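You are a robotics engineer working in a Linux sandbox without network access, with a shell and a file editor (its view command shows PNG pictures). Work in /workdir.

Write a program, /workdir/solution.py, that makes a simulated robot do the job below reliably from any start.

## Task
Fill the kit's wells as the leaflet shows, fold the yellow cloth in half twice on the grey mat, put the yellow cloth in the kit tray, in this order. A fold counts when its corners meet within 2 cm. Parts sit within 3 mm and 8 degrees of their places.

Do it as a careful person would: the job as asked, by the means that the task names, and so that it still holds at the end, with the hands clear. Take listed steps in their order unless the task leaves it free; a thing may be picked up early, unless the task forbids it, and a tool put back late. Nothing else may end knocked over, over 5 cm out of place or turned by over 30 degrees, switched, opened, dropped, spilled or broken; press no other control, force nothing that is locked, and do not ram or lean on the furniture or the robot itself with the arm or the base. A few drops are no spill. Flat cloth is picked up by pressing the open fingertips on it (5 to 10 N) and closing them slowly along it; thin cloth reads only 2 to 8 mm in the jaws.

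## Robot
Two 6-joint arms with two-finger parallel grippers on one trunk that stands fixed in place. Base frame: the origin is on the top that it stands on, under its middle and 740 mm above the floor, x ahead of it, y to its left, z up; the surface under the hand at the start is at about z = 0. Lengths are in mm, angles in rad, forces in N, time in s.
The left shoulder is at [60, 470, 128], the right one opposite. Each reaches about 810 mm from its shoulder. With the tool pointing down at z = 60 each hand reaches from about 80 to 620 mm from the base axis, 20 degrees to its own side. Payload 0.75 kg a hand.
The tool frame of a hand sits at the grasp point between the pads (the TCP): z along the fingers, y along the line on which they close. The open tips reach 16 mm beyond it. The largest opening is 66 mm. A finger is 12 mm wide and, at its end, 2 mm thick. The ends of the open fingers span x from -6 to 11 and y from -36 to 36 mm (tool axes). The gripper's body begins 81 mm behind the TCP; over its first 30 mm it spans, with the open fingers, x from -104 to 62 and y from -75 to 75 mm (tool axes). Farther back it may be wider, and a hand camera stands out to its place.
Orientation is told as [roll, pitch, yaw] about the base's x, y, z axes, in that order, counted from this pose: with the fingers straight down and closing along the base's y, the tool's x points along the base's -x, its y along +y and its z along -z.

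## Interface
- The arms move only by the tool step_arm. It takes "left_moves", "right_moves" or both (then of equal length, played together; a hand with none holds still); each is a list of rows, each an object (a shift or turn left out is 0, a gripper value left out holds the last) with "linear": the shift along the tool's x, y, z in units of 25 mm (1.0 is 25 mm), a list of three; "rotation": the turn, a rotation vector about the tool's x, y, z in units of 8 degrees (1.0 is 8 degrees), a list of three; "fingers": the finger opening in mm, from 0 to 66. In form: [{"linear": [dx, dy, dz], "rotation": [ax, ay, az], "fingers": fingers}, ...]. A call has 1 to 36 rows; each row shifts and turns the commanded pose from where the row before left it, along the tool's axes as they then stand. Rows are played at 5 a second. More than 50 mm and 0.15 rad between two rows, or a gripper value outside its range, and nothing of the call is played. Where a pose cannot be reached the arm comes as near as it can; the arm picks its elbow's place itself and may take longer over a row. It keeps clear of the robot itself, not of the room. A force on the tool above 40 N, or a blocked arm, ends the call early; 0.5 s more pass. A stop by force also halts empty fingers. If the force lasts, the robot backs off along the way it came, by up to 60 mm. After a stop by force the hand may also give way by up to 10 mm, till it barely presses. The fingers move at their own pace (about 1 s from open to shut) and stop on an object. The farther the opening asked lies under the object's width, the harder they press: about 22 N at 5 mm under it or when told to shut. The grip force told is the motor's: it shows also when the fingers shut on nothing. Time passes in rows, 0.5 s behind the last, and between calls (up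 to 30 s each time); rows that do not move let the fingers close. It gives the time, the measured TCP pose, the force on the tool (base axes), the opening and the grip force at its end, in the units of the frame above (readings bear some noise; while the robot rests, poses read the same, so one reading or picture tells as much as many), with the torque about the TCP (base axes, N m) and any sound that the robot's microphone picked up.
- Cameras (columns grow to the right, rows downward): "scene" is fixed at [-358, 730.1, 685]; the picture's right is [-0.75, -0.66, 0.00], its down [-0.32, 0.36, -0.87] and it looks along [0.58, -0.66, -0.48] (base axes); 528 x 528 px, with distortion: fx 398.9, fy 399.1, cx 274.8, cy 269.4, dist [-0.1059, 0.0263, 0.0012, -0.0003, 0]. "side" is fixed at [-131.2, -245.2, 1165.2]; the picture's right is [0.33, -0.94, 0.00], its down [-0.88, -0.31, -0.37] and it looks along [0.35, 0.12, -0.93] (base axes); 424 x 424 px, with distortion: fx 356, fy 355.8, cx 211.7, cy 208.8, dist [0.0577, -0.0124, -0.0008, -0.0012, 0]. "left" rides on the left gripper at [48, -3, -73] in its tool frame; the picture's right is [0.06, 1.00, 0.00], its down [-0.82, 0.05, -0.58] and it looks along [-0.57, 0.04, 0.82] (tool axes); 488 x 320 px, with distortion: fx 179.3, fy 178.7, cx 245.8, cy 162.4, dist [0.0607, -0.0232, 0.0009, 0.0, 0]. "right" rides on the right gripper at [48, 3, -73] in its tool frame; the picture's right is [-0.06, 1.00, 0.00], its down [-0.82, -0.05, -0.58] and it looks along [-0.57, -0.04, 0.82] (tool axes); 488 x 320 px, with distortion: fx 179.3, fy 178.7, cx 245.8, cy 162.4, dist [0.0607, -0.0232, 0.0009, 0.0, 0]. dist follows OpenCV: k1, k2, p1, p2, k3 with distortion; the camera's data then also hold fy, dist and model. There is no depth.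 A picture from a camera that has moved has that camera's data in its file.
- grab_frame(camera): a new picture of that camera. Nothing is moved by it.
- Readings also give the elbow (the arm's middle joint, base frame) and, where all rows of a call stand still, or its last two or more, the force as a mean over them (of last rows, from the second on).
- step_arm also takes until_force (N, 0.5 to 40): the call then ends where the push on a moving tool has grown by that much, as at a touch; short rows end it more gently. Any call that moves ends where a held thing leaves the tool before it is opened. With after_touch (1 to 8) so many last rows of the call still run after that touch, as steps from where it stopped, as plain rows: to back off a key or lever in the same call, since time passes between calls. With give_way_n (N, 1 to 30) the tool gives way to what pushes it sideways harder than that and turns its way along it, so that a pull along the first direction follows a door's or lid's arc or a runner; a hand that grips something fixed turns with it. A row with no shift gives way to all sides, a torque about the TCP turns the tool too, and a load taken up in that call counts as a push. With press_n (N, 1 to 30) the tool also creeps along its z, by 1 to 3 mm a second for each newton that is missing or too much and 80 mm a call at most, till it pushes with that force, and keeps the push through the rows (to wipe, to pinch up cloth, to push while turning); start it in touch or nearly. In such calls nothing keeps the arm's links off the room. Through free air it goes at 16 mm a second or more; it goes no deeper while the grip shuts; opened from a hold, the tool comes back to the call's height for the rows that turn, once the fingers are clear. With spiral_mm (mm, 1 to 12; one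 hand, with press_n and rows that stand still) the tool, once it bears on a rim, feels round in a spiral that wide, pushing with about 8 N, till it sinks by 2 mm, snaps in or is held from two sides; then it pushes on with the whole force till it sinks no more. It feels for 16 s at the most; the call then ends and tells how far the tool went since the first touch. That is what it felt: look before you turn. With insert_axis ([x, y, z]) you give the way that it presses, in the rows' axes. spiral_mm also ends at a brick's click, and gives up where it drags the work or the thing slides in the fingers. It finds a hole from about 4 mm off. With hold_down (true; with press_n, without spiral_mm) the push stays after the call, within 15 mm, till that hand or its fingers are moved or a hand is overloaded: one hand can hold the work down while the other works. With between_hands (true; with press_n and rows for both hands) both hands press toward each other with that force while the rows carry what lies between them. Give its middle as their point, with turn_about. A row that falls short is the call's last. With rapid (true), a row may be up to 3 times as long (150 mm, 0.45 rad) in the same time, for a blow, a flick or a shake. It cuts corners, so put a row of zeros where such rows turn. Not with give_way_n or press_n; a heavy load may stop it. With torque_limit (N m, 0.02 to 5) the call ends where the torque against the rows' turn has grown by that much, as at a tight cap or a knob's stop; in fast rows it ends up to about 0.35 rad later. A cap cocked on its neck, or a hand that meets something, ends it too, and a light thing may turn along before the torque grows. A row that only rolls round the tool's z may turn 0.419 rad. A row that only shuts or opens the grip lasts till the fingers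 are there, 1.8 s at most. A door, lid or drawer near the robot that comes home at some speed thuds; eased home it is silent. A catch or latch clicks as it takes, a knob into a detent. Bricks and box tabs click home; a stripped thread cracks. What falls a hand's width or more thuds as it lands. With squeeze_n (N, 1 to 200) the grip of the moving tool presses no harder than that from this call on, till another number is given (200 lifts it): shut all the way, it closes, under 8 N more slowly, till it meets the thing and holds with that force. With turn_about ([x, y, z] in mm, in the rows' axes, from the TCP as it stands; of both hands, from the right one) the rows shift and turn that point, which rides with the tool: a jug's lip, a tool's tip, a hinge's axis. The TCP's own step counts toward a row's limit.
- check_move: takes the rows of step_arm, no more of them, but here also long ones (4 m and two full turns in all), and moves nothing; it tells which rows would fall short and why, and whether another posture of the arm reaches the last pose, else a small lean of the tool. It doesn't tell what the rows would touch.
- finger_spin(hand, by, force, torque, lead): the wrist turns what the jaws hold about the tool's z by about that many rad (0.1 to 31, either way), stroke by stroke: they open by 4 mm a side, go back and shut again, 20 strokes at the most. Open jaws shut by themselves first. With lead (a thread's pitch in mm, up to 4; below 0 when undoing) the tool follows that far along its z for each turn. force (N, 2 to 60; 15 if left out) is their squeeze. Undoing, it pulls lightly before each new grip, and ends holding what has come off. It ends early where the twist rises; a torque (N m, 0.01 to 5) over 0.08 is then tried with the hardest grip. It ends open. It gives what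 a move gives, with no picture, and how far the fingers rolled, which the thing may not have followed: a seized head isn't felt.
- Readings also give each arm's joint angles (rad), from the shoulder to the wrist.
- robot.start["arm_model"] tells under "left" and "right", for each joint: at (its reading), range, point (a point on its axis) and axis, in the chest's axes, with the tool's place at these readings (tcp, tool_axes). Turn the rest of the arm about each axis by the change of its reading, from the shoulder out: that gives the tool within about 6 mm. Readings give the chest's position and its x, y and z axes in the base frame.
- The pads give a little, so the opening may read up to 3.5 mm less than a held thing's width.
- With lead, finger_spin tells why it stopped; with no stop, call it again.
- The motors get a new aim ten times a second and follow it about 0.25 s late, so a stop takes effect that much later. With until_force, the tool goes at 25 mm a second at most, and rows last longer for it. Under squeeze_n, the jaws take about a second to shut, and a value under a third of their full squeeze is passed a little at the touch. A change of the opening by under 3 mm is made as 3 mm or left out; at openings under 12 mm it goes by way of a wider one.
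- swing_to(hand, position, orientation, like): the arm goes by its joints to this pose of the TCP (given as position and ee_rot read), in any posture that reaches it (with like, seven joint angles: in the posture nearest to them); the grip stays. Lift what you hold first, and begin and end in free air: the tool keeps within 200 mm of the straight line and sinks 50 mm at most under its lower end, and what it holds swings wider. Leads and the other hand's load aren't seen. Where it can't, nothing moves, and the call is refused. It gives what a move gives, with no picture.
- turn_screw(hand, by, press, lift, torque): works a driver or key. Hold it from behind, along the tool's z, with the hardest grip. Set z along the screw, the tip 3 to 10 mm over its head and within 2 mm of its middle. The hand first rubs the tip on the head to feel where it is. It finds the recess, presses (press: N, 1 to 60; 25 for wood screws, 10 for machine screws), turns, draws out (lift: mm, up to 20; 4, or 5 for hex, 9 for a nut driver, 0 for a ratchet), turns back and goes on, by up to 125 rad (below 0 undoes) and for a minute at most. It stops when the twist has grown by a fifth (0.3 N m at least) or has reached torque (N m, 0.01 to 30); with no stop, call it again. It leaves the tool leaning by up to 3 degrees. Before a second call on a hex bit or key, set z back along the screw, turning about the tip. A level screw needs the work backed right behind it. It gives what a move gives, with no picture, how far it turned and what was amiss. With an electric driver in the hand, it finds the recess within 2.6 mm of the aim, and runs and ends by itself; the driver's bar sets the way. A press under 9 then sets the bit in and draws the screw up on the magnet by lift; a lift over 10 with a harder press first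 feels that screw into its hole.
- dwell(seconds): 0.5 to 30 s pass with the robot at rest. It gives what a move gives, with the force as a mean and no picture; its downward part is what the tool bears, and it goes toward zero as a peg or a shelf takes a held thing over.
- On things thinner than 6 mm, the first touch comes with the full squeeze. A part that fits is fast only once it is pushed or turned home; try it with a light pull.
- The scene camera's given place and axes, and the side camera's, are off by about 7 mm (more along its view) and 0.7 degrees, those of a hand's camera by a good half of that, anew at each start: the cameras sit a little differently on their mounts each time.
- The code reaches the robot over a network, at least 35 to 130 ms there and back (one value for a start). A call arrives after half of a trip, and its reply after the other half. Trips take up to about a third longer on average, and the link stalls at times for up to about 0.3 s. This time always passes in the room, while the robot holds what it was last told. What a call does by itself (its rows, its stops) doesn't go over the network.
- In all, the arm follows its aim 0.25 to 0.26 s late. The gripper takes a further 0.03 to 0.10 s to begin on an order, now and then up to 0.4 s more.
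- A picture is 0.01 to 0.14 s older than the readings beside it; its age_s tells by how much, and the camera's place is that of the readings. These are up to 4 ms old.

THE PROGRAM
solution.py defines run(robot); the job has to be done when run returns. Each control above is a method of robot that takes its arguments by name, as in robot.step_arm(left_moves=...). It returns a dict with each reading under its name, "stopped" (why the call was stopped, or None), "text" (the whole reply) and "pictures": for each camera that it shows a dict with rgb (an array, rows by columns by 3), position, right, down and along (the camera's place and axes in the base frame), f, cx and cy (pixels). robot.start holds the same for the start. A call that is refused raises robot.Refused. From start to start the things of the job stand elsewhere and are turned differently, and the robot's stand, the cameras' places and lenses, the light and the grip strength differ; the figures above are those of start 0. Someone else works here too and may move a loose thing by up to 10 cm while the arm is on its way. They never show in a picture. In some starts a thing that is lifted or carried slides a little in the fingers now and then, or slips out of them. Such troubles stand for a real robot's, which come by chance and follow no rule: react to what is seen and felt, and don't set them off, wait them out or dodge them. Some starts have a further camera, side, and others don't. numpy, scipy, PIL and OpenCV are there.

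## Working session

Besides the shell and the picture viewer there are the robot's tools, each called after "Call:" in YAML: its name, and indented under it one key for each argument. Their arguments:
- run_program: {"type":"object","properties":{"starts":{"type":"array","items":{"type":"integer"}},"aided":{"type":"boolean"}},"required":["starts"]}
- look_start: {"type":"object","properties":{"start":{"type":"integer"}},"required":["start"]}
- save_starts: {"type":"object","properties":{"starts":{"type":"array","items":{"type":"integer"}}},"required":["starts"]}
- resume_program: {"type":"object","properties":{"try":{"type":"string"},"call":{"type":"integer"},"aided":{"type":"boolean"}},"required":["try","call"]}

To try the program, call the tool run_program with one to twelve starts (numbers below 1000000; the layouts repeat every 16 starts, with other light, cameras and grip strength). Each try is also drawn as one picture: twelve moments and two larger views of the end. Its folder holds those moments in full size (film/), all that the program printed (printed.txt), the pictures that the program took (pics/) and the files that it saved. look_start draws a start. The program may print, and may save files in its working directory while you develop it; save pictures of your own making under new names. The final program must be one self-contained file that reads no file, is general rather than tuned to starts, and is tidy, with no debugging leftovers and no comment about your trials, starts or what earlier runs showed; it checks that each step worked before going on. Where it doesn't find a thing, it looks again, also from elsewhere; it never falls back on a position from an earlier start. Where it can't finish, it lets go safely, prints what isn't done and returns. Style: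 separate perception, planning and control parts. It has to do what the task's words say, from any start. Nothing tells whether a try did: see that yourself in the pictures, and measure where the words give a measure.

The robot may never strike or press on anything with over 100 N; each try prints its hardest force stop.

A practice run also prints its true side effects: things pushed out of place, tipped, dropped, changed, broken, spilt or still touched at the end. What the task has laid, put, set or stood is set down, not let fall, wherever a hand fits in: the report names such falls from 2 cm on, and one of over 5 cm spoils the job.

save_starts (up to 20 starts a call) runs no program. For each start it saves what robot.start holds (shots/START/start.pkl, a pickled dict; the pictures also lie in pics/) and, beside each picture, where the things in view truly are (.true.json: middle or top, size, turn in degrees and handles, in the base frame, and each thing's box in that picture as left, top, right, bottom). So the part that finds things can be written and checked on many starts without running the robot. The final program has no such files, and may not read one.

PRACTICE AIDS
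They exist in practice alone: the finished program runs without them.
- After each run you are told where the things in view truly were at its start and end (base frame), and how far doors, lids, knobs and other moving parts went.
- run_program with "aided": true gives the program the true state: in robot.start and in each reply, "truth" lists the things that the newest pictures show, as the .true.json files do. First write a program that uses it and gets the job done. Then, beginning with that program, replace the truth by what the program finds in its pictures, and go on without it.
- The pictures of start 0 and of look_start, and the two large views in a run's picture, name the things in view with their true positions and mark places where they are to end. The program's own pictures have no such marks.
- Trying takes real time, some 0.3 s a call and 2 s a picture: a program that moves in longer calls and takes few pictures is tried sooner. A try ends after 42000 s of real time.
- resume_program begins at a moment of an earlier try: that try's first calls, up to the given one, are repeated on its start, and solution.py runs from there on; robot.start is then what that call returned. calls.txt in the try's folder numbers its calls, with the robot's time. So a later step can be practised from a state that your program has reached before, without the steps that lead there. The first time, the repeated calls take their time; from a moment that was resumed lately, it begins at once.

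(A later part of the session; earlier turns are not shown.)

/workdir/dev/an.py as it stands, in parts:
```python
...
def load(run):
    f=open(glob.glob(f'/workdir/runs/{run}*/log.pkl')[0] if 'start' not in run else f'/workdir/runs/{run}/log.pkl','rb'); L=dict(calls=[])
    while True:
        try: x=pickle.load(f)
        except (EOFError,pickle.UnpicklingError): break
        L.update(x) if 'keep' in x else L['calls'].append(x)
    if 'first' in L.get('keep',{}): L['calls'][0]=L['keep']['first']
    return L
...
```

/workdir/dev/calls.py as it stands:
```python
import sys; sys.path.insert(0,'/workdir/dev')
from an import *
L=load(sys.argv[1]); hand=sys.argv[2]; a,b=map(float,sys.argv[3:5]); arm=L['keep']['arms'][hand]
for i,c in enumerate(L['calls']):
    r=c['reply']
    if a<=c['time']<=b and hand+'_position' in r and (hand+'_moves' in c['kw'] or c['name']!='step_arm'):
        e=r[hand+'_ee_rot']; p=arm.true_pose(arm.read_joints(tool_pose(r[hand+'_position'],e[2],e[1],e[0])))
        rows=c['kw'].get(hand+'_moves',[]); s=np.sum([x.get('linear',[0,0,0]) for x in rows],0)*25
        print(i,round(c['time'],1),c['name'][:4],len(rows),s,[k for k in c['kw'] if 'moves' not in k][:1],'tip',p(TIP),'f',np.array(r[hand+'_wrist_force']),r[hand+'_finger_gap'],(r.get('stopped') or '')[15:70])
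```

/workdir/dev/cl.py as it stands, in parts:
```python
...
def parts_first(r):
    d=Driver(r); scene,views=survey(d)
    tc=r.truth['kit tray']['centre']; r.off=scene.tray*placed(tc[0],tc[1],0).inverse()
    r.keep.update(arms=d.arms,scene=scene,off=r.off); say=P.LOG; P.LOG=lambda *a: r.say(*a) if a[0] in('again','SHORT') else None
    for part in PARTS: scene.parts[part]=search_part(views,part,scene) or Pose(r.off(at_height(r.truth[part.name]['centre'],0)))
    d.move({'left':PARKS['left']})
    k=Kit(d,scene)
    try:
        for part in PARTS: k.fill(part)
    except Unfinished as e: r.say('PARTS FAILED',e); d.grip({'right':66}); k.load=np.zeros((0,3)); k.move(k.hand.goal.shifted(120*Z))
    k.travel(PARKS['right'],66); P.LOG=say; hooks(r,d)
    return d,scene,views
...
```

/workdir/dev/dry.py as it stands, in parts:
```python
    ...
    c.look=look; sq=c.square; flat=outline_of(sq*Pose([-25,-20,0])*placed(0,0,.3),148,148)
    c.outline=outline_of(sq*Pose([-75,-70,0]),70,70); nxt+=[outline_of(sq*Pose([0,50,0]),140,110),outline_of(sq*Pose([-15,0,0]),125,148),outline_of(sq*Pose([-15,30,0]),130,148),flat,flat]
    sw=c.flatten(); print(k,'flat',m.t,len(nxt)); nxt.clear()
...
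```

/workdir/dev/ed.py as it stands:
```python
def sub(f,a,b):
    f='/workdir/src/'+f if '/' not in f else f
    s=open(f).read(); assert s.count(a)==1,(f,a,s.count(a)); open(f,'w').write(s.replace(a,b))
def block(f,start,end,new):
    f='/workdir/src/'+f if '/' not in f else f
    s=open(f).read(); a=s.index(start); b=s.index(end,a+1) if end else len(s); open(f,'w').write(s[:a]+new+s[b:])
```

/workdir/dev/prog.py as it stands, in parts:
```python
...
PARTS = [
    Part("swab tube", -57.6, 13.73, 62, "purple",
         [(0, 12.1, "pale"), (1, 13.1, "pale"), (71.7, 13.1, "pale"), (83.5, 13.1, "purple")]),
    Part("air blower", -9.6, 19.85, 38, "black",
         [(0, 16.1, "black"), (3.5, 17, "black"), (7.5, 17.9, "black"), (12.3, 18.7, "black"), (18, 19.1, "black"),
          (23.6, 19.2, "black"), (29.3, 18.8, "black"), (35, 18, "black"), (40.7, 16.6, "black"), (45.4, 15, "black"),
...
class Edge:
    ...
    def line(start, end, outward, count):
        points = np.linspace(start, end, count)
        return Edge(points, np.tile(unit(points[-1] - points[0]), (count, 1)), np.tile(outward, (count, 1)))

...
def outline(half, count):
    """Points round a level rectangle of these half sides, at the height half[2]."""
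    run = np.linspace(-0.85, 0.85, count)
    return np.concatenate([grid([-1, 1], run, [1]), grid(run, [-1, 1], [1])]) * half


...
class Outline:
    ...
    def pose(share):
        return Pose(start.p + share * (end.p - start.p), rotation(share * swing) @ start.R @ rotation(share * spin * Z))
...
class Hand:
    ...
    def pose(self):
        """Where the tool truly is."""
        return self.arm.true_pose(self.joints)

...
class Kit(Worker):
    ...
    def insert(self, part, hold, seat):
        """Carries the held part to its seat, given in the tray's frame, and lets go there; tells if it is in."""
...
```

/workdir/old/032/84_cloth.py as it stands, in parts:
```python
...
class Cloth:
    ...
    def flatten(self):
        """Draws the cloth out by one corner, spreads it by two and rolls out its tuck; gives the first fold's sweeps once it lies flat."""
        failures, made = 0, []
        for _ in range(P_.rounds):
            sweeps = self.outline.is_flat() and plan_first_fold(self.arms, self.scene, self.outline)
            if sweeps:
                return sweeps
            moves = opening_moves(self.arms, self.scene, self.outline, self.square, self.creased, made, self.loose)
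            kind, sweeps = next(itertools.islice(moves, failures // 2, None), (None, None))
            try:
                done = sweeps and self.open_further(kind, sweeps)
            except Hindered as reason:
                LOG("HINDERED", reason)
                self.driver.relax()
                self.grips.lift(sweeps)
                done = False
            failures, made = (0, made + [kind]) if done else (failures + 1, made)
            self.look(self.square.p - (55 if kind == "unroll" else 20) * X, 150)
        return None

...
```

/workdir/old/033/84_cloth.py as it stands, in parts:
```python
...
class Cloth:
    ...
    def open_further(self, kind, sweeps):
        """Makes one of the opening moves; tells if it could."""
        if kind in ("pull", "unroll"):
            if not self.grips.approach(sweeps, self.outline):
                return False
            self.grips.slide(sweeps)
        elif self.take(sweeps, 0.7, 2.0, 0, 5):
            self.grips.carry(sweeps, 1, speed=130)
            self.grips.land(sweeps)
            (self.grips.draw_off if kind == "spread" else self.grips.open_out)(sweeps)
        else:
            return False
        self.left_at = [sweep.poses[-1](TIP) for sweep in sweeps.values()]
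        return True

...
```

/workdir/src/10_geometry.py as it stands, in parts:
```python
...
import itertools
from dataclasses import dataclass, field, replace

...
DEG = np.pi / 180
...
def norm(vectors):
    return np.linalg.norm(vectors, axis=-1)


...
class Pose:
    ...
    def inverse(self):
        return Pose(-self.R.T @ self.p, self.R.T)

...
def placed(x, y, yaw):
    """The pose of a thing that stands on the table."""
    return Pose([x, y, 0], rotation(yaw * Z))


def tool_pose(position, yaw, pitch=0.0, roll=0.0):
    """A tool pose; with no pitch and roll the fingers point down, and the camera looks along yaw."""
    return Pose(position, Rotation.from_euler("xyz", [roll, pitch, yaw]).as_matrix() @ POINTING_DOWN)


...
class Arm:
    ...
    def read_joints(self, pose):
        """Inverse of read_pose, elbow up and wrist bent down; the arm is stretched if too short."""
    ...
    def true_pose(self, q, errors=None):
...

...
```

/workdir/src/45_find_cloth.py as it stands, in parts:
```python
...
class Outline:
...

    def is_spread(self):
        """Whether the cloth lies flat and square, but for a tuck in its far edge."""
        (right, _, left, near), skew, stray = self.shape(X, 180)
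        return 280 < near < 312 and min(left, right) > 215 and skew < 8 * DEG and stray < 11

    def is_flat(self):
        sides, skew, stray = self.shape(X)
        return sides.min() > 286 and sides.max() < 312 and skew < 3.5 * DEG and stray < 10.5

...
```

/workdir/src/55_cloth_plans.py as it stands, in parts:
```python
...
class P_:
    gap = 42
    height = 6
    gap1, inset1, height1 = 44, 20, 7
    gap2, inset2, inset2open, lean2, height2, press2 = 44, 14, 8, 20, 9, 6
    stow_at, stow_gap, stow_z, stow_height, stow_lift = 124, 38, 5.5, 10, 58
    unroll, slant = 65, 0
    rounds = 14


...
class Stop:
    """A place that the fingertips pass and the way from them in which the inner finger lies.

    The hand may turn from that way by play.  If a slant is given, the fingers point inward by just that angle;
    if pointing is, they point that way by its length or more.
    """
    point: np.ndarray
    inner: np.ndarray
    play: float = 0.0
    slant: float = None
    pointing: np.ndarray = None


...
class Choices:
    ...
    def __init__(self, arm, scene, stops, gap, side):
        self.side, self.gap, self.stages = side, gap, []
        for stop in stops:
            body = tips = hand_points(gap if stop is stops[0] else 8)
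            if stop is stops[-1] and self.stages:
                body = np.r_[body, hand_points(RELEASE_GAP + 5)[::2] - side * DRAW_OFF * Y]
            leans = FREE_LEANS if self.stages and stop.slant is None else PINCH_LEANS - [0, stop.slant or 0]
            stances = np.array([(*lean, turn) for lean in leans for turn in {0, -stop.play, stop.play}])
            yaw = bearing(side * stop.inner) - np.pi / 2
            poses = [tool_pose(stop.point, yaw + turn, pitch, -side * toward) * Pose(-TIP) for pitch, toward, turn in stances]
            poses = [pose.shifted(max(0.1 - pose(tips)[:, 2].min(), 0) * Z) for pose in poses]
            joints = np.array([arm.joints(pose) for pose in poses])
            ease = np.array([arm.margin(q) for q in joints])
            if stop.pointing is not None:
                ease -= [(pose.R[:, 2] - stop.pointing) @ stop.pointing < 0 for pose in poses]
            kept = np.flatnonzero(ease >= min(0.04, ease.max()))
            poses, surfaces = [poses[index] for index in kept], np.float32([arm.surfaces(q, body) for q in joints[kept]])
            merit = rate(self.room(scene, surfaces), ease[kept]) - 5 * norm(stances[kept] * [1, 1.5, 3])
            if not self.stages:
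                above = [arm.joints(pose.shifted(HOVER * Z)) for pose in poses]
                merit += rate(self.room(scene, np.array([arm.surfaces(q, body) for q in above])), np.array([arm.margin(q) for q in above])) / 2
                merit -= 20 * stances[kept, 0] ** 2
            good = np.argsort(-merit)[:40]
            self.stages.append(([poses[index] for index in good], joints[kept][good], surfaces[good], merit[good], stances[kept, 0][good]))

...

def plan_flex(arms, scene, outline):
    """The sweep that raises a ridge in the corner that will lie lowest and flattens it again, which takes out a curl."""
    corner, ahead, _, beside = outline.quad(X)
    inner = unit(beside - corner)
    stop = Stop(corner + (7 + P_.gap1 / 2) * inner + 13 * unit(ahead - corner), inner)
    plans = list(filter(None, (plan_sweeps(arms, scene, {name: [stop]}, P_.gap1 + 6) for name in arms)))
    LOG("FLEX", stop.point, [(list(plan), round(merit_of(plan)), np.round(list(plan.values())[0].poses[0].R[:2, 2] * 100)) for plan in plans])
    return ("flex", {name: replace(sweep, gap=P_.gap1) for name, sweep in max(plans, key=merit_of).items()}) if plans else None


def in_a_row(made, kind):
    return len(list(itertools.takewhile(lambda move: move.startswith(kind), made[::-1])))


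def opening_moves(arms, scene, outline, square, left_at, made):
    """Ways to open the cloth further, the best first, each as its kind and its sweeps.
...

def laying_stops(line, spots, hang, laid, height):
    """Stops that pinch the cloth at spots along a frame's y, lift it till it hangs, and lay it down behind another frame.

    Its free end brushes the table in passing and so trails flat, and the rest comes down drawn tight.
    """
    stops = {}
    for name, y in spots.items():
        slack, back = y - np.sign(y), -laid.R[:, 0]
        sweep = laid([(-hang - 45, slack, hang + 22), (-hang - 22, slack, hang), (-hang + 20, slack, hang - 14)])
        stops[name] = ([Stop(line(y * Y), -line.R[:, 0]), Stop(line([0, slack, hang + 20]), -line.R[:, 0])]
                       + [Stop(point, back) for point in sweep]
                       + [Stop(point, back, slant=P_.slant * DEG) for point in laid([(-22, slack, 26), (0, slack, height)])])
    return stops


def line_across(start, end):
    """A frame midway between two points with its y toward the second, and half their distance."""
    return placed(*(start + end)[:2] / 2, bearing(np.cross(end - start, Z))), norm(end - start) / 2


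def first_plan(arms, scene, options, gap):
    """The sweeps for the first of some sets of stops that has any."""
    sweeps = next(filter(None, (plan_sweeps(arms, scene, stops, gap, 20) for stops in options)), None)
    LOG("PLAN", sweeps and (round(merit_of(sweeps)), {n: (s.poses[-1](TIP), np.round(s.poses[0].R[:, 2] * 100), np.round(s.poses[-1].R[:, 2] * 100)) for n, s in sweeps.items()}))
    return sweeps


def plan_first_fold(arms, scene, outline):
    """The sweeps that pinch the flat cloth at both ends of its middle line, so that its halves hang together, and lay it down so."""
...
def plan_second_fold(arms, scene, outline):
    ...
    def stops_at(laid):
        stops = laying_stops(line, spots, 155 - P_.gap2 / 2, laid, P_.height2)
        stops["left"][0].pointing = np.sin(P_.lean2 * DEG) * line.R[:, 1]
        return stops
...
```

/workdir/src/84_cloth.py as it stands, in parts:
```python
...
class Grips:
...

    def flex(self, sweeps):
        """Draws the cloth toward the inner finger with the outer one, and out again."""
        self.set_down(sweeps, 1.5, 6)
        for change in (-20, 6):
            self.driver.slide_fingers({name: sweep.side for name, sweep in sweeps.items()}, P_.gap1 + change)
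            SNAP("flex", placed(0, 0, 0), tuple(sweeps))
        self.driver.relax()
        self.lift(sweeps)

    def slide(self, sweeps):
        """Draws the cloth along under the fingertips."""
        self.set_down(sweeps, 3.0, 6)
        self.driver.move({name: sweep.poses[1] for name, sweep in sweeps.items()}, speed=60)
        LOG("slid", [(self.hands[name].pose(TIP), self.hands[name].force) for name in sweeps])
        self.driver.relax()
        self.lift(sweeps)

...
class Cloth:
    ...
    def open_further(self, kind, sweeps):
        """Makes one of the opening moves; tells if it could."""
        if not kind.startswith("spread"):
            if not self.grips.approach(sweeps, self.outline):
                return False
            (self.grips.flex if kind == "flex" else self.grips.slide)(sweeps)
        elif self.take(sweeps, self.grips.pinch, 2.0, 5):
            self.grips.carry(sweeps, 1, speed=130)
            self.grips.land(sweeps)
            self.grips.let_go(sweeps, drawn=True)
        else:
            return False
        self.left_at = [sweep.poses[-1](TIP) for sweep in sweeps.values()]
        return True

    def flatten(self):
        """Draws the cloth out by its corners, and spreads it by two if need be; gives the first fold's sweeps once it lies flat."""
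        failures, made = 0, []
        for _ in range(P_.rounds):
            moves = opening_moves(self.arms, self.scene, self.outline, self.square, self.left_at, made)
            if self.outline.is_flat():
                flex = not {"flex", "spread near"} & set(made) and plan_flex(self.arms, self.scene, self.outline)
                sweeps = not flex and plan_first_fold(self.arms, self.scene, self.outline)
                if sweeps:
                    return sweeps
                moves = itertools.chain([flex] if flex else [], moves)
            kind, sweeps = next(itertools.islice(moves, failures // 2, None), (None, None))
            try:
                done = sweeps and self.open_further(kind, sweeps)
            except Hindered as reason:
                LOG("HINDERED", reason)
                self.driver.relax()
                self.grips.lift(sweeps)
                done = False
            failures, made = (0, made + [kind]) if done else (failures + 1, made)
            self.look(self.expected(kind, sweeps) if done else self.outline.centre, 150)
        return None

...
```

View /tmp/s.png

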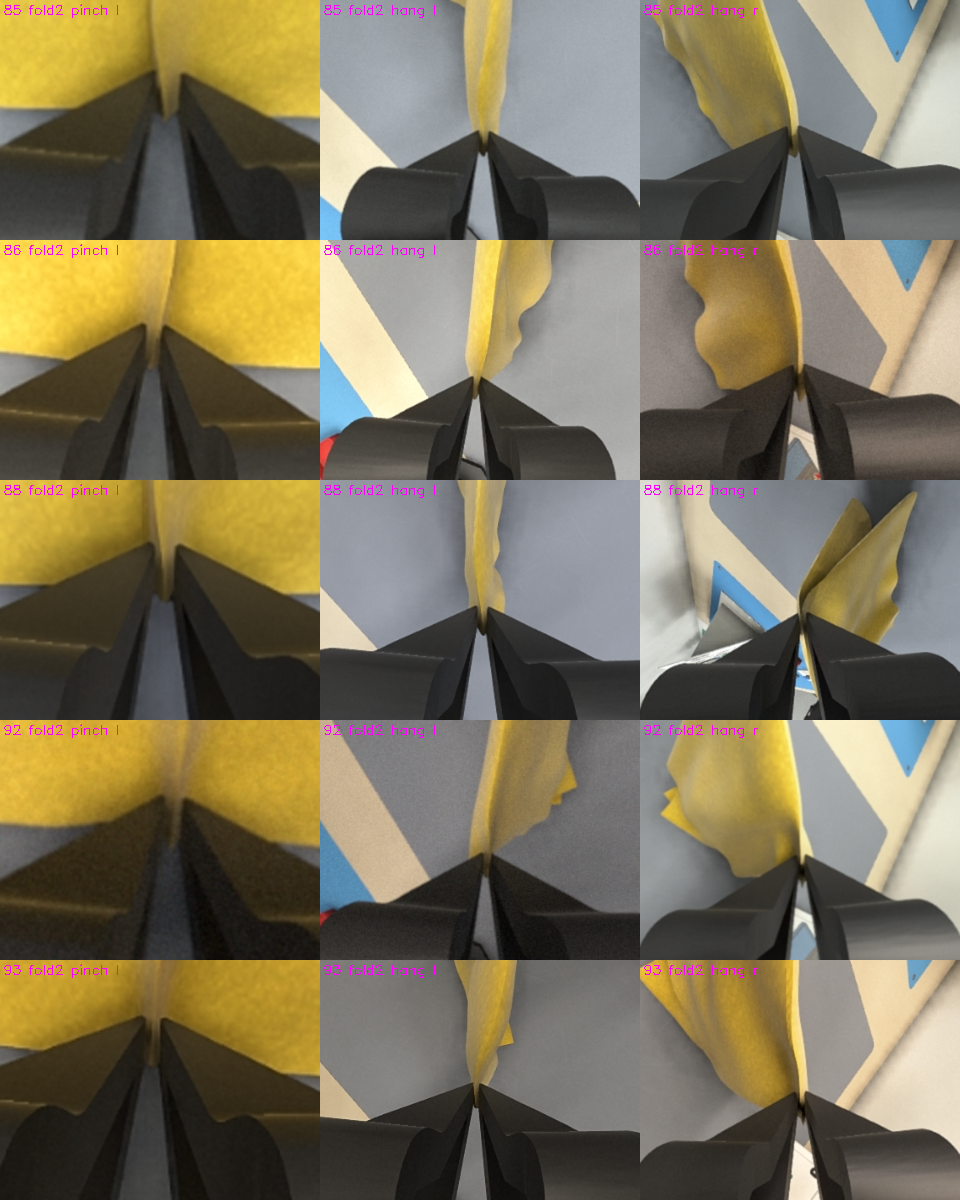

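```bash
cd /workdir && for f in runs/03[34]_start*/log.txt; do echo -n "$(echo $f | cut -c6-16) "; grep -E "pinched|landed|RESULT" $f | sed -E "s/^\[[0-9]+ [0-9]+s\] //; s/array//g; s/\(\(\[[^]]*\]\),//g; s/pinched/P/; s/landed/->/; s/'right':/r/; s/'left':/l/; s/ gap//g; s/RESULT(.) pairs (\[[^]]*\]).*/R\1\2;/; s/[{})]//g; s/, +/,/g; s/  +/ /g" | tr '\n' ' '; echo; done | cut -c1-330
```

```text
033_start74 P r [0.1 0.6 2.5] 11N 3.0 l [0.4 0.5 1.6] 11N 2.7 -> r 2.4,l 2.4 P r [-1.7 -0.9 1.4] 10N 2.4 l [0.3 1.6 1.9] 8N 2.7 -> r 2.7,l 2.7 R1[27,31,294,297,299,299]; P r [-1. 0.6 1.8] 8N 4.2 l [1.9 2.4 1.7] 9N 2.7 -> r 3.3,l 2.7 R2[4,11,30,32,33,33]; P r [ 0. -0.4 1.9] 3N 8.7 -> r 8.4 R3[3,26,28,28,31,31]; 
033_start75 P r [ 0.3 -0.1 1.2] 8N 2.3 l [-0.5 -0.7 2.3] 16N 4.2 -> r 1.9,l 2.7 R1[15,32,284,297,298,311]; P r [2.2 0.3 1.8] 5N 3.0 l [ 1.2 -0.9 2.6] 10N 6.5 -> r 3.0,l 1.9 R2[12,26,34,41,52,64]; 
033_start76 P r [ 0.2 -0.3 1.2] 8N 4.0 l [-0.3 -0.1 1.7] 6N 3.2 -> r 2.2,l 2.2 P r [0.8 0.1 1.3] 10N 2.3 l [0.6 0.3 1.4] 9N 3.6 -> r 2.1,l 2.3 P r [3.2 0.8 1.7] 5N 2.2 l [-0.2 0.9 1.7] 8N 4.4 -> r 2.1,l 2.3 R1[8,8,293,298,299,305]; P r [0.6 2.1 2.2] 5N 4.9 l [1.5 0.4 2.2] 6N 7.2 -> r 4.7,l 5.9 R2[5,7,12,15,16,18]; P r [-0.6 0.4 
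033_start77 P r [0.5 0.9 2.2] 7N 3.9 l [-0.3 0.3 1.7] 7N 2.8 -> r 3.6,l 2.4 P l [-0.6 -0.4 2. ] 8N 2.2 r [-0.4 0.8 1.6] 8N 3.5 -> l 2.2,r 2.1 P l [-0.4 1.3 1.5] 9N 2.8 r [ 0.2 -0.4 1.6] 9N 3.1 -> l 2.8,r 2.9 P r [1.4 0.3 1.9] 5N 2.4 l [0. 0.5 1.9] 8N 3.7 -> r 2.3,l 2.2 R1[13,34,282,294,296,308]; P r [1.6 0.1 2. ] 8N 5.2 l [ 1.1 
033_start78 P r [-0.1 -0.6 0.8] 6N 2.8 l [-0.7 -0.3 2.3] 17N 5.3 -> r 2.8,l 2.2 R1[10,30,290,295,296,302]; P r [0. 1.3 1.7] 2N 4.8 l [2.8 1.8 2.3] 7N 3.6 -> r 5.0,l 2.2 R2[15,19,31,31,44,48]; P r [ 0.6 -0.2 1.5] 5N 6.4 -> r 3.6 R3[7,14,25,27,37,38]; 
033_start79 P r [-0.4 -0.2 1.6] 7N 2.3 l [-0.9 -0.2 1.1] 8N 2.8 -> r 2.3,l 2.8 R1[4,10,294,295,297,298]; P r [-0.6 3. 2.5] 3N 4.6 l [ 1.3 -0. 1.7] 6N 3.2 -> r 4.6,l 3.2 R2[4,8,8,33,35,36]; P r [-0.1 0.6 2.6] 5N 3.2 -> r 3.5 R3[8,9,11,11,11,17]; 
033_start80 P r [-1.1 -1.4 1. ] 9N 3.6 l [0.1 0.1 2. ] 17N 6.2 -> r 2.6,l 2.3 R1[27,35,293,296,297,298]; P r [0.9 0.6 2.8] 4N 2.6 l [1.1 0.2 2.5] 6N 3.0 -> r 2.6,l 2.9 R2[5,15,37,37,38,39]; P r [-1. -1.5 1.9] 5N 4.2 -> r 3.9 R3[3,9,29,31,33,34]; 
033_start81 P r [-0.9 0.3 2.3] 8N 2.5 l [0. 0.5 2.1] 12N 2.3 -> r 2.4,l 2.2 P l [-1.1 0.2 2.6] 8N 3.2 r [-0.2 0.2 1.5] 10N 2.8 -> l 2.2,r 2.8 P r [0.6 0.9 1.5] 8N 2.8 l [ 0.7 -0.5 2.1] 7N 3.1 -> r 2.8,l 3.0 P l [0. 0.2 2.3] 11N 3.1 r [-0.9 -1. 1.3] 10N 3.1 -> l 3.0,r 2.8 
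033_start82 P l [0.2 0.1 2.4] 10N 3.2 r [0.1 0.8 2.4] 9N 5.0 -> l 3.0,r 2.0 P l [-1. -0.7 2.9] 9N 3.0 r [-1.2 0.4 1.9] 6N 3.0 -> l 2.2,r 2.8 P r [1. 0.2 1.5] 6N 2.2 l [-0.9 0.9 2. ] 12N 2.2 -> r 2.2,l 2.2 P r [ 1.1 -1.5 1.8] 7N 4.2 l [1.1 0.7 2.6] 7N 3.5 -> r 2.2,l 2.2 R1[27,96,291,293,296,307]; P r [ 0.2 -0.5 3.4] 2N 2.0 l [ 2.
033_start83 P l [0.2 0.3 2.6] 11N 2.2 r [-1.7 -1. 0.4] 7N 3.0 -> l 2.2,r 2.8 P r [ 3.4 -0.9 2.4] 2N 2.2 l [-3.5 -1.7 2.6] 12N 2.2 -> r 1.6,l 2.2 R1[21,32,286,295,297,307]; P r [1.1 4.4 1.4] 4N 5.0 l [2.4 1. 2.9] 9N 2.8 -> r 1.8,l 2.8 R2[12,27,31,35,39,52]; P r [-0.5 1.4 1.5] 3N 3.6 -> r 3.4 R3[8,19,19,23,24,32]; 
033_start84 P r [0.9 0.3 1.2] 5N 3.0 l [-1.1 1.6 2.4] 9N 2.8 -> r 2.8,l 2.5 R1[5,15,294,294,294,294]; P r [0. 0.5 1.4] 5N 3.0 l [1.6 0.5 3.3] 7N 4.0 -> r 3.0,l 4.5 R2[2,5,7,12,15,16]; P r [-0.4 -0.8 1.7] 4N 9.0 -> r 8.8 R3[5,9,14,15,23,26]; 
034_start85 P r 8N 3.2 l 12N 3.8 -> r 3.0,l 3.0 P r 2N 3.0 l 9N 4.6 -> r 2.7,l 2.4 R1[5,5,296,296,297,298]; P r 1N 4.6 l 9N 6.5 -> r 5.1,l 4.3 R2[3,4,6,17,21,22]; P r 1N 4.1 -> r 4.1 R3[1,4,5,6,7,7]; 
034_start86 P l 8N 3.7 r 3N 3.1 -> l 2.0,r 3.1 P r 6N 3.7 l 6N 3.1 -> r 2.4,l 2.4 R1[4,9,293,296,296,299]; P l 4N 3.1 r 9N 4.8 -> l 3.1,r 4.8 R2[2,8,9,17,24,24]; P r 0N 3.4 -> r 3.4 R3[3,4,4,9,11,13]; 
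034_start87 P r 7N 3.8 l 7N 3.1 -> r 2.4,l 2.8 
034_start88 P l 8N 3.1 r 7N 3.5 -> l 2.8,r 2.4 P r 8N 3.1 l 7N 2.8 -> r 2.4,l 2.8 R1[2,4,295,296,296,298]; P r 5N 3.1 l 7N 4.2 -> r 3.5,l 3.8 R2[3,4,6,32,35,35]; P r 0N 3.8 -> r 3.8 R3[5,6,7,7,10,11]; 
034_start89 
034_start90 P r 6N 2.9 l 13N 4.5 -> r 2.9,l 2.0 P r 2N 0.0 l 7N 3.1 
034_start91 P r 9N 3.4 l 6N 4.1 -> r 2.9,l 2.4 
034_start92 P l 8N 2.2 r 7N 2.2 -> l 2.2,r 2.2 P r 8N 2.9 l 11N 2.9 -> r 2.9,l 2.9 R1[2,4,297,298,299,300]; P r 10N 3.2 l 8N 3.6 -> r 2.9,l 2.2 R2[19,31,57,59,69,76]; 
034_start93 P r 6N 3.0 l 14N 5.5 -> r 2.8,l 2.4 P r 9N 3.0 l 8N 3.4 -> r 2.8,l 2.9 R1[2,5,293,294,298,299]; P r 5N 3.6 l 6N 3.1 -> r 3.8,l 2.3 R2[14,20,53,63,66,78]; 
034_start94 
034_start95 
```

```bash
cd /workdir && python3 dev/calls.py 034_start93 right 58 84 | cut -c1-170; python3 dev/calls.py 034_start94 right 66 92 | cut -c1-170; cat dev/moved.py; cat > /tmp/t.py <<'EOF'
import sys; sys.path.insert(0,'/workdir/dev')
from an import *
for run in ('034_start93','034_start94'):
    L=load(run); last=None
    for i,c in enumerate(L['calls'][:100]):
        t=c['truth'].get('air blower')
        if t and t!=last: print(run,i,round(c['time']),{k:v for k,v in t.items() if k not in('name','box')}); last=t
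EOF
python3 /tmp/t.py | cut -c1-220 | awk '{k=$5$6$7$8; if(k!=p) print; p=k}'
```

```text
37 58.4 step 1 [0.1 2.4 1.1] [] tip [ 233.7 -275.3   97.4] f [3.9 2.9 0.1] 24.7 
38 59.6 step 3 [2.3 1.1 9.7] [] tip [ 232.8 -275.1   90.2] f [ 1.  -1.2  2.1] 24.7 
39 60.4 step 1 [ 1.  -2.4  1.4] [] tip [ 232.5 -275.6   86.3] f [2.2 4.5 1.2] 24.7 
40 62.9 step 9 [ 5.7  2.4 34.1] ['until_force'] tip [ 234.  -274.4   58.8] f [ 0.1  1.4 -1.3] 24.7 9 (right hand): the force on the tool changed by as muc
41 63.9 step 1 [0 0 0] [] tip [ 231.3 -276.8   58.4] f [-0.3 -0.8 -1. ] 35.7 
42 65.4 step 4 [-15.1  -5.9 -50.8] [] tip [ 235.5 -274.3  107.9] f [ 1.1  0.4 -3.9] 35.7 
43 67.5 step 6 [  42.6 -159.6   -4.1] [] tip [ 369.7 -375.3  116.3] f [-5.  -1.4 -1.5] 54.7 
45 69.9 step 8 [-5.   8.7 87.9] [] tip [ 367.9 -374.1   33.1] f [ 0.7 -0.9  3.7] 54.7 
47 71.1 step 1 [0 0 0] [] tip [ 366.9 -374.3   32.1] f [0.2 0.3 2.8] 34.0 
48 73.3 step 6 [  0.3  -7.3 -63.6] [] tip [ 366.6 -374.2   83.4] f [-0.8  0.6 -0.7] 3.9 6 (right hand): the held thing left the tool; the comma
50 74.8 step 3 [  1.4  -2.1 -45.3] [] tip [ 365.8 -374.3  121.7] f [ 0.2 -0.6 -5. ] 3.9 
51 75.6 step 1 [  0.9  -0.1 -12.5] [] tip [ 365.8 -374.6  134.4] f [-0.1  0.  -4.4] 3.9 
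52 79.2 step 15 [ 25.6  17.1 -56.1] [] tip [ 332.4 -364.5  198.1] f [6.  0.9 1.4] 66.0 
54 82.4 step 12 [ -3.  -33.8   0.8] [] tip [ 344.3 -402.6  198. ] f [5.3 1.  1.9] 66.0 
43 67.0 step 9 [ 1.5  1.1 34.3] ['until_force'] tip [ 222.3 -278.7   60.2] f [ 0.6  2.5 -0.6] 24.4 9 (right hand): the force on the tool changed by as muc
44 68.0 step 1 [0 0 0] [] tip [ 221.2 -280.9   60.2] f [0.  1.4 0.2] 35.5 
45 69.5 step 4 [ -9.2  -2.1 -52.7] [] tip [ 222.9 -278.3  107.2] f [ 0.   0.8 -4.2] 35.5 
46 71.7 step 6 [   0.2 -183.     3.2] [] tip [ 360.7 -385.5  115.1] f [-4.7 -1.5 -2.3] 54.4 
48 73.9 step 7 [ 5.4  9.6 87. ] [] tip [ 358.5 -385.3   32.1] f [0.3 0.1 2.4] 54.4 
50 74.9 step 1 [-5.1 -5.9 -3.5] [] tip [ 361.  -384.4   31.8] f [-5.8 -1.   0.1] 54.4 
51 75.8 step 1 [ 5.2  2.  -1.6] [] tip [ 359.8 -384.8   31.7] f [ 7.   3.1 -1.1] 54.4 
52 77.0 step 1 [0 0 0] [] tip [ 359.4 -384.5   31.7] f [ 5.   3.  -0.1] 34.5 
53 78.3 step 3 [ -5.5  -3.3 -16. ] [] tip [ 359.9 -385.1   42.9] f [-0.2  0.8 -5. ] 34.5 
54 81.0 step 13 [-76.2 281.  -32.5] [] tip [ 267.5 -254.7   76.6] f [0.7 1.7 0.1] 0.0 8 (right hand): the held thing left the tool; the comma
55 82.2 step 3 [ -3.6  -2.1 -52.2] [] tip [ 266.8 -254.5  121.8] f [ 0.6 -0.8 -4.4] 0.0 
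56 83.1 step 1 [ -0.2  -0.6 -16.7] [] tip [ 266.7 -254.4  138.9] f [ 0.8 -0.6 -3.9] 0.0 
57 85.9 step 11 [ 29.7  11.6 -53. ] [] tip [ 232.1 -262.9  199.4] f [4.1 3.4 2.2] 66.0 
59 89.1 step 12 [ -5.6 -34.1   0.5] [] tip [ 260.6 -290.5  198.8] f [1.  3.6 1.7] 66.0 
import sys; sys.path.insert(0,'/workdir/dev')
from an import *
for d in sorted(glob.glob(f'/workdir/runs/{sys.argv[1]}_*')):
    L=load(d.split('/')[-1]); last={}
    for i,c in enumerate(L['calls']):
        for n,t in c['truth'].items():
            if n in last and n in [p.name for p in PARTS]+['kit tray','leaflet']:
                a,b=np.array(last[n]['centre']),np.array(t['centre'])
                if norm(a-b)>4 and abs(a[2]-b[2])<1.5 and b[2]<t['size'][2]/2+1.5 or t['tilt']>30 and last[n]['tilt']<=30: print(d[-11:],i,round(c['time']),n,a,b,last[n]['yaw'],t['yaw'],t['tilt'])
            last[n]=t
034_start93 0 0 {'centre': [360.0, -377.0, 49.0], 'size': [38.0, 38.0, 98.0], 'yaw': -96.0, 'tilt': 0, 'foot_top_z': [0.0, 98.0]}
034_start93 47 71 {'centre': [359.0, -377.0, 49.0], 'size': [38.0, 38.0, 98.0], 'yaw': -96.0, 'tilt': 0, 'foot_top_z': [0.0, 98.0]}
034_start93 48 73 {'centre': [361.0, -372.0, 53.0], 'size': [38.0, 38.0, 98.0], 'yaw': -92.0, 'tilt': 0, 'foot_top_z': [4.0, 102.0]}
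034_start93 50 75 {'centre': [360.0, -373.0, 91.0], 'size': [38.0, 38.0, 98.0], 'yaw': -92.0, 'tilt': 1, 'foot_top_z': [42.0, 141.0]}
034_start93 51 76 {'centre': [360.0, -373.0, 104.0], 'size': [38.0, 38.0, 98.0], 'yaw': -92.0, 'tilt': 0, 'foot_top_z': [55.0, 153.0]}
034_start93 52 79 {'centre': [263.0, -369.0, 16.0], 'size': [38.0, 38.0, 98.0], 'yaw': -95.0, 'tilt': 97, 'foot_top_z': [-14.0, 45.0]}
034_start94 0 0 {'centre': [367.0, -382.0, 49.0], 'size': [38.0, 38.0, 98.0], 'yaw': 29.0, 'tilt': 0, 'foot_top_z': [0.0, 98.0]}
034_start94 52 77 {'centre': [366.0, -381.0, 49.0], 'size': [38.0, 38.0, 98.0], 'yaw': 29.0, 'tilt': 0, 'foot_top_z': [0.0, 98.0]}
034_start94 53 78 {'centre': [367.0, -381.0, 61.0], 'size': [38.0, 38.0, 98.0], 'yaw': 29.0, 'tilt': 0, 'foot_top_z': [11.0, 110.0]}
034_start94 54 81 {'centre': [334.0, -297.0, 49.0], 'size': [38.0, 38.0, 98.0], 'yaw': 29.0, 'tilt': 0, 'foot_top_z': [0.0, 98.0]}
034_start94 66 101 {'centre': [335.0, -296.0, 104.0], 'size': [38.0, 38.0, 98.0], 'yaw': 29.0, 'tilt': 0, 'foot_top_z': [55.0, 153.0]}
034_start94 67 103 {'centre': [160.0, -231.0, 92.0], 'size': [38.0, 38.0, 98.0], 'yaw': 13.0, 'tilt': 1, 'foot_top_z': [43.0, 142.0]}
034_start94 69 105 {'centre': [226.0, -228.0, 90.0], 'size': [38.0, 38.0, 98.0], 'yaw': 13.0, 'tilt': 1, 'foot_top_z': [40.0, 139.0]}
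034_start94 70 107 {'centre': [227.0, -230.0, 83.0], 'size': [38.0, 38.0, 98.0], 'yaw': 13.0, 'tilt': 1, 'foot_top_z': [34.0, 133.0]}
034_start94 71 108 {'centre': [227.0, -229.0, 81.0], 'size': [38.0, 38.0, 98.0], 'yaw': 13.0, 'tilt': 1, 'foot_top_z': [31.0, 130.0]}
034_start94 72 110 {'centre': [225.0, -230.0, 53.0], 'size': [38.0, 38.0, 98.0], 'yaw': 12.0, 'tilt': 0, 'foot_top_z': [4.0, 102.0]}
```

```bash
cd /workdir && ls runs | cut -c1-3 | uniq -c | tr '\n' ' '; du -sh runs; df -h /workdir | tail -1; grep -H -E "again|left the tool|PARTS" runs/0{1[0-8],2[0-9],3[0-9]}_*/log.txt 2>/dev/null | awk -F'[][ s]+' '{print}' | sed -E 's/runs\///; s/\/log.txt//' | awk '{t=$2; gsub(/[^0-9]/,"",t); if (t+0<190) print}' | cut -c1-120 | grep -v -E "^01[2-7]|^019|^020|^02[12]" | head -40
```

```text
      1 003       6 004       3 005       2 006       5 007       1 008       4 009       6 010       8 011      12 012       9 013       1 014       1 015       1 016       1 017      12 018      12 019       1 020       1 021       1 022       1 023      12 024       9 025       1 026       1 027       1 028       1 029       1 030       1 031       9 032      11 033      11 034 7.5G	runs
/dev/vda        252G   11G   72G  13% /
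010_start0:    for part in PARTS: k.fill(part)
010_start0:    self.find_again(part)
010_start0:  File "/workdir/dev/prog.py", line 1128, in find_again
010_start1:    for part in PARTS: k.fill(part)
010_start3:    for part in PARTS: k.fill(part)
010_start3:    self.find_again(part)
010_start3:  File "/workdir/dev/prog.py", line 1128, in find_again
010_start4:[53 64s] STOP stopped in row 10 (right hand): the held thing left the tool; the commanded pose is now the mea
010_start4:    for part in PARTS: k.fill(part)
010_start4:    self.find_again(part)
010_start4:  File "/workdir/dev/prog.py", line 1128, in find_again
010_start6:    for part in PARTS: k.fill(part)
010_start8:    for part in PARTS: k.fill(part)
010_start8:    self.find_again(part)
010_start8:  File "/workdir/dev/prog.py", line 1128, in find_again
011_start4:[93 128s] STOP stopped in row 7 (right hand): the held thing left the tool; the commanded pose is now the mea
011_start4:[99 136s] again putty jar [ 332.2 -212.9    0. ]
018_start34:[48 70s] STOP stopped in row 5 (right hand): the held thing left the tool; the commanded pose is now the mea
018_start34:[55 78s] again air blower [ 407.8 -405.     0. ]
018_start34:[63 89s] again air blower [ 406.3 -405.2    0. ]
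018_start34:[71 99s] again air blower [ 406.3 -405.3    0. ]
018_start34:[79 109s] again air blower [ 406.1 -405.3    0. ]
018_start34:[87 119s] again air blower [ 406.2 -405.1    0. ]
018_start34:[95 129s] again air blower [ 406.3 -405.2    0. ]
018_start34:[95 129s] PARTS FAILED the air blower is not in its well
018_start36:[102 140s] STOP stopped in row 7 (right hand): the held thing left the tool; the commanded pose is now the m
018_start36:[108 148s] again putty jar [ 311.5 -209.2    0. ]
018_start39:[54 73s] STOP stopped in row 5 (right hand): the held thing left the tool; the commanded pose is now the mea
018_start39:[60 81s] again air blower [333.1 -80.6   0. ]
024_start44:[36 56s] again swab tube [384.6  10.2   0. ]
024_start51:[104 146s] STOP stopped in row 8 (right hand): the held thing left the tool; the commanded pose is now the m
024_start51:[110 154s] again putty jar [ 372.  -335.4    0. ]
024_start53:[52 73s] again air blower [ 310.6 -442.7    0. ]
025_start60:[36 53s] again swab tube [379.4  13.5   0. ]
032_start66:[94 139s] STOP stopped in row 5 (right hand): the held thing left the tool; the commanded pose is now the me
032_start66:[100 147s] again putty jar [ 335.  -288.5    0. ]
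032_start66:[107 156s] STOP stopped in row 7 (right hand): the held thing left the tool; the commanded pose is now the m
032_start66:[113 164s] again putty jar [ 294.5 -220.1    0. ]
033_start75:[99 137s] again putty jar [ 355.4 -103.2    0. ]
034_start90:[95 134s] again putty jar [ 399.5 -142.7    0. ]
```

```bash
cd /workdir && cat > /tmp/slips.py <<'EOF'
import sys; sys.path.insert(0,'/workdir/dev')
from an import *
for d in sorted(x for a in sys.argv[1:] for x in glob.glob(f'/workdir/runs/{a}_*')):
    try: L=load(d.split('/')[-1]); arm=L['keep']['arms']['right']; off=L['keep']['off']
    except Exception as e: continue
    first={}; worst={}; gf=[]
    for i,c in enumerate(L['calls'][:150]):
        r=c['reply']
        if 'right_position' not in r or not r.get('truth'): continue
        e=r['right_ee_rot']; p=arm.true_pose(arm.read_joints(tool_pose(r['right_position'],e[2],e[1],e[0])))
        for t in r['truth']:
            n=t['name']
            if n in [q.name for q in PARTS] and r['right_gripper_force']>5:
                loc=p.inverse()(off(np.array(t['centre'])))
                if norm(loc[:2])<25:
                    first.setdefault(n,loc); worst[n]=max(worst.get(n,(0,0)),(round(norm(loc-first[n]),1),t['tilt'])); gf.append(r['right_gripper_force'])
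    print(d[-11:],'F',np.median(gf).round(),{k[:4]:(float(v[0]),v[1]) for k,v in worst.items() if v[0]>3.5 or v[1]>4})
EOF
python3 /tmp/slips.py 024 025 032 033 034
```

```text
024_start45 F 27.0 {}
024_start46 F 23.0 {}
024_start48 F 22.0 {}
024_start49 F 26.0 {}
024_start50 F 28.0 {}
024_start51 F 33.0 {'putt': (4.5, 1)}
024_start52 F 33.0 {}
024_start54 F 33.0 {}
024_start55 F 29.0 {}
025_start56 F 31.0 {}
025_start57 F 20.0 {}
025_start58 F 27.0 {}
025_start59 F 33.0 {'swab': (40.5, 0), 'putt': (5.3, 0)}
025_start60 F 28.0 {}
025_start61 F 33.0 {'swab': (4.4, 0)}
025_start62 F 21.0 {}
025_start63 F 33.0 {}
025_start64 F 32.0 {}
032_start65 F 29.0 {'swab': (37.2, 0)}
032_start66 F 29.0 {}
032_start67 F 33.0 {}
032_start68 F 31.0 {}
032_start69 F 24.0 {}
032_start70 F 33.0 {}
032_start71 F 33.0 {}
032_start72 F 22.0 {}
032_start73 F 25.0 {}
033_start74 F 33.0 {}
033_start75 F 33.0 {'swab': (41.5, 0)}
033_start76 F 33.0 {}
033_start77 F 33.0 {}
033_start78 F 33.0 {}
033_start79 F 33.0 {}
033_start80 F 23.0 {'spra': (8.1, 1)}
033_start81 F 31.0 {'swab': (39.2, 0), 'air ': (7.9, 1), 'putt': (4.8, 1)}
033_start82 F 33.0 {}
033_start83 F 33.0 {}
033_start84 F 33.0 {}
034_start85 F 20.0 {}
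034_start86 F 33.0 {}
034_start87 F 22.0 {}
034_start88 F 26.0 {}
034_start89 F 24.0 {}
034_start90 F 27.0 {'putt': (4.8, 1)}
034_start91 F 31.0 {'swab': (38.9, 0), 'air ': (5.4, 3)}
034_start92 F 33.0 {}
034_start93 F 24.0 {'air ': (47.9, 1)}
034_start94 F 33.0 {}
034_start95 F 23.0 {}
```

```bash
cd /workdir && mkdir -p old/034 && cp src/*.py old/034/ && cat > /tmp/e.py <<'EOF'
import sys; sys.path.insert(0,'/workdir/dev')
from ed import *
f='55_cloth_plans.py'
block(f,'def plan_flex','def in_a_row','')
sub('10_geometry.py','field, replace','field')
sub(f,'''    if pointing is, they point that way by its length or more.
''','''    if outward is, the hand leans that way by at least the sine that is its length, and its camera is on that side.
''')
sub(f,'    pointing: np.ndarray = None','    outward: np.ndarray = None')
sub(f,'''            if stop.pointing is not None:
                ease -= [(pose.R[:, 2] - stop.pointing) @ stop.pointing < 0 for pose in poses]
''','''            if stop.outward is not None:
                ease -= [(pose.R[:, 2] + stop.outward) @ stop.outward > 0 or pose.R[:, 0] @ stop.outward < 0 for pose in poses]
''')
block(f,'def laying_stops','def line_across','''def laying_stops(line, spots, hang, laid, height, swerve=0.0):
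    """Stops that pinch the cloth at spots along a frame's y, lift it till it hangs, and lay it down behind another frame.

    Its free end brushes the table in passing and so trails flat, and the rest comes down drawn tight.
    With a swerve the left hand starts farther back, turned by that angle about the right one, and so brushes longer.
    """
    stops = {}
    for name, y in spots.items():
        slack = y - np.sign(y)
        stops[name] = [Stop(line(y * Y), -line.R[:, 0]), Stop(line([0, slack, hang + 20]), -line.R[:, 0])]
        for x, z, turn in ((-hang - 45, hang + 22, swerve), (-hang - 25, hang - 4, swerve), (-hang + 20, hang - 16, 0), (-22, 26, 0), (0, height, 0)):
            frame = laid * placed(x, spots["right"], turn)
            stops[name].append(Stop(frame([0, slack - spots["right"], z]), -frame.R[:, 0], slant=0 if z < 30 else None))
    return stops


''')
sub(f,'''laid, P_.height2)
        stops["left"][0].pointing = np.sin(P_.lean2 * DEG) * line.R[:, 1]''','''laid, P_.height2, -P_.swerve * DEG)
        stops["left"][0].outward = -np.sin(P_.lean2 * DEG) * line.R[:, 1]''')
sub(f,'unroll, slant = 65, 0','unroll, swerve = 65, 27')
f='84_cloth.py'
block(f,'    def flex(','    def slide(','')
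sub(f,'(self.grips.flex if kind == "flex" else self.grips.slide)(sweeps)','self.grips.slide(sweeps)')
block(f,'            moves = opening_moves(','            kind, sweeps = next','''            sweeps = self.outline.is_flat() and plan_first_fold(self.arms, self.scene, self.outline)
            if sweeps:
                return sweeps
            moves = opening_moves(self.arms, self.scene, self.outline, self.square, self.left_at, made)
''')
block('45_find_cloth.py','    def is_spread','    def is_flat','')
EOF
python3 /tmp/e.py && python3 dev/build.py && sed -i 's/,flat,flat\]/,flat]/' dev/dry.py && sed -i 's/np.round(s.poses\[0\].R\[:, 2\] \* 100), np.round(s.poses\[-1\].R\[:, 2\] \* 100))/np.round(s.poses[0].R[:, 2] * 100), np.round(s.poses[-1].R[:, 2] * 100), s.side)/' src/55_cloth_plans.py && python3 dev/build.py && python3 dev/dry.py 2 8 5 2>&1 | grep -v -E "PULL|SPREAD|UNROLL"
```

```text
    PLAN (-55, {'right': (([173.5, -19.5,   7. ]), ([   0.,    0., -100.]), ([   0.,    0., -100.]), 1), 'left': (([326.4, 183.4,   7. ]), ([   0.,    0., -100.]), ([  7.,  10., -99.]), 1)})
2 flat 106.99999999999999 0
True
    edge -0.008520664176160153 width 147.79715246253656
    PLAN (-87, {'right': (([228.4,  21.7,   9. ]), ([-19.,  15., -97.]), ([-19.,  15., -97.]), 1), 'left': (([130.9,  98. ,   9. ]), ([ 37., -28., -88.]), ([ 37., -29., -88.]), 1)})
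True
    PLAN (-15, {'right': (([  89.9, -282.1,   14. ]), ([   0.,    0., -100.]), ([   0.,    0., -100.]), 1)})
True
214.99999999999994 7.187322378158569
    not clear between
    not clear between
    PLAN (-84, {'right': (([173.5, -19.5,   7. ]), ([   0.,    0., -100.]), ([  7.,  10., -99.]), 1), 'left': (([326.4, 183.4,   7. ]), ([   0.,    0., -100.]), ([ 22.,  29., -93.]), 1)})
8 flat 108.19999999999999 0
True
    edge -0.008520664176160153 width 147.79715246253656
    PLAN (-93, {'right': (([228.4,  21.7,   9. ]), ([-19.,  15., -97.]), ([-19.,  15., -97.]), 1), 'left': (([130.9,  98. ,   9. ]), ([ 37., -28., -88.]), ([ 37., -29., -88.]), 1)})
True
    PLAN (-15, {'right': (([  41.6, -282.3,   14. ]), ([   0.,    0., -100.]), ([   0.,    0., -100.]), 1)})
True
216.79999999999998 11.732313394546509
    PLAN (-51, {'right': (([173.5, -19.5,   7. ]), ([   0.,    0., -100.]), ([   0.,    0., -100.]), 1), 'left': (([326.4, 183.4,   7. ]), ([  4., -12., -99.]), ([ -7., -10., -99.]), -1)})
5 flat 108.79999999999998 0
True
    edge -0.008520664176160153 width 147.79715246253656
    PLAN (-88, {'right': (([228.4,  21.7,   9. ]), ([-19.,  15., -97.]), ([-19.,  15., -97.]), 1), 'left': (([130.9,  98. ,   9. ]), ([ 37., -28., -88.]), ([ 37., -29., -88.]), 1)})
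True
    PLAN (-16, {'right': (([  93.3, -282.9,   14. ]), ([   0.,    0., -100.]), ([   0.,    0., -100.]), 1)})
True
220.59999999999994 7.8214662075042725
```

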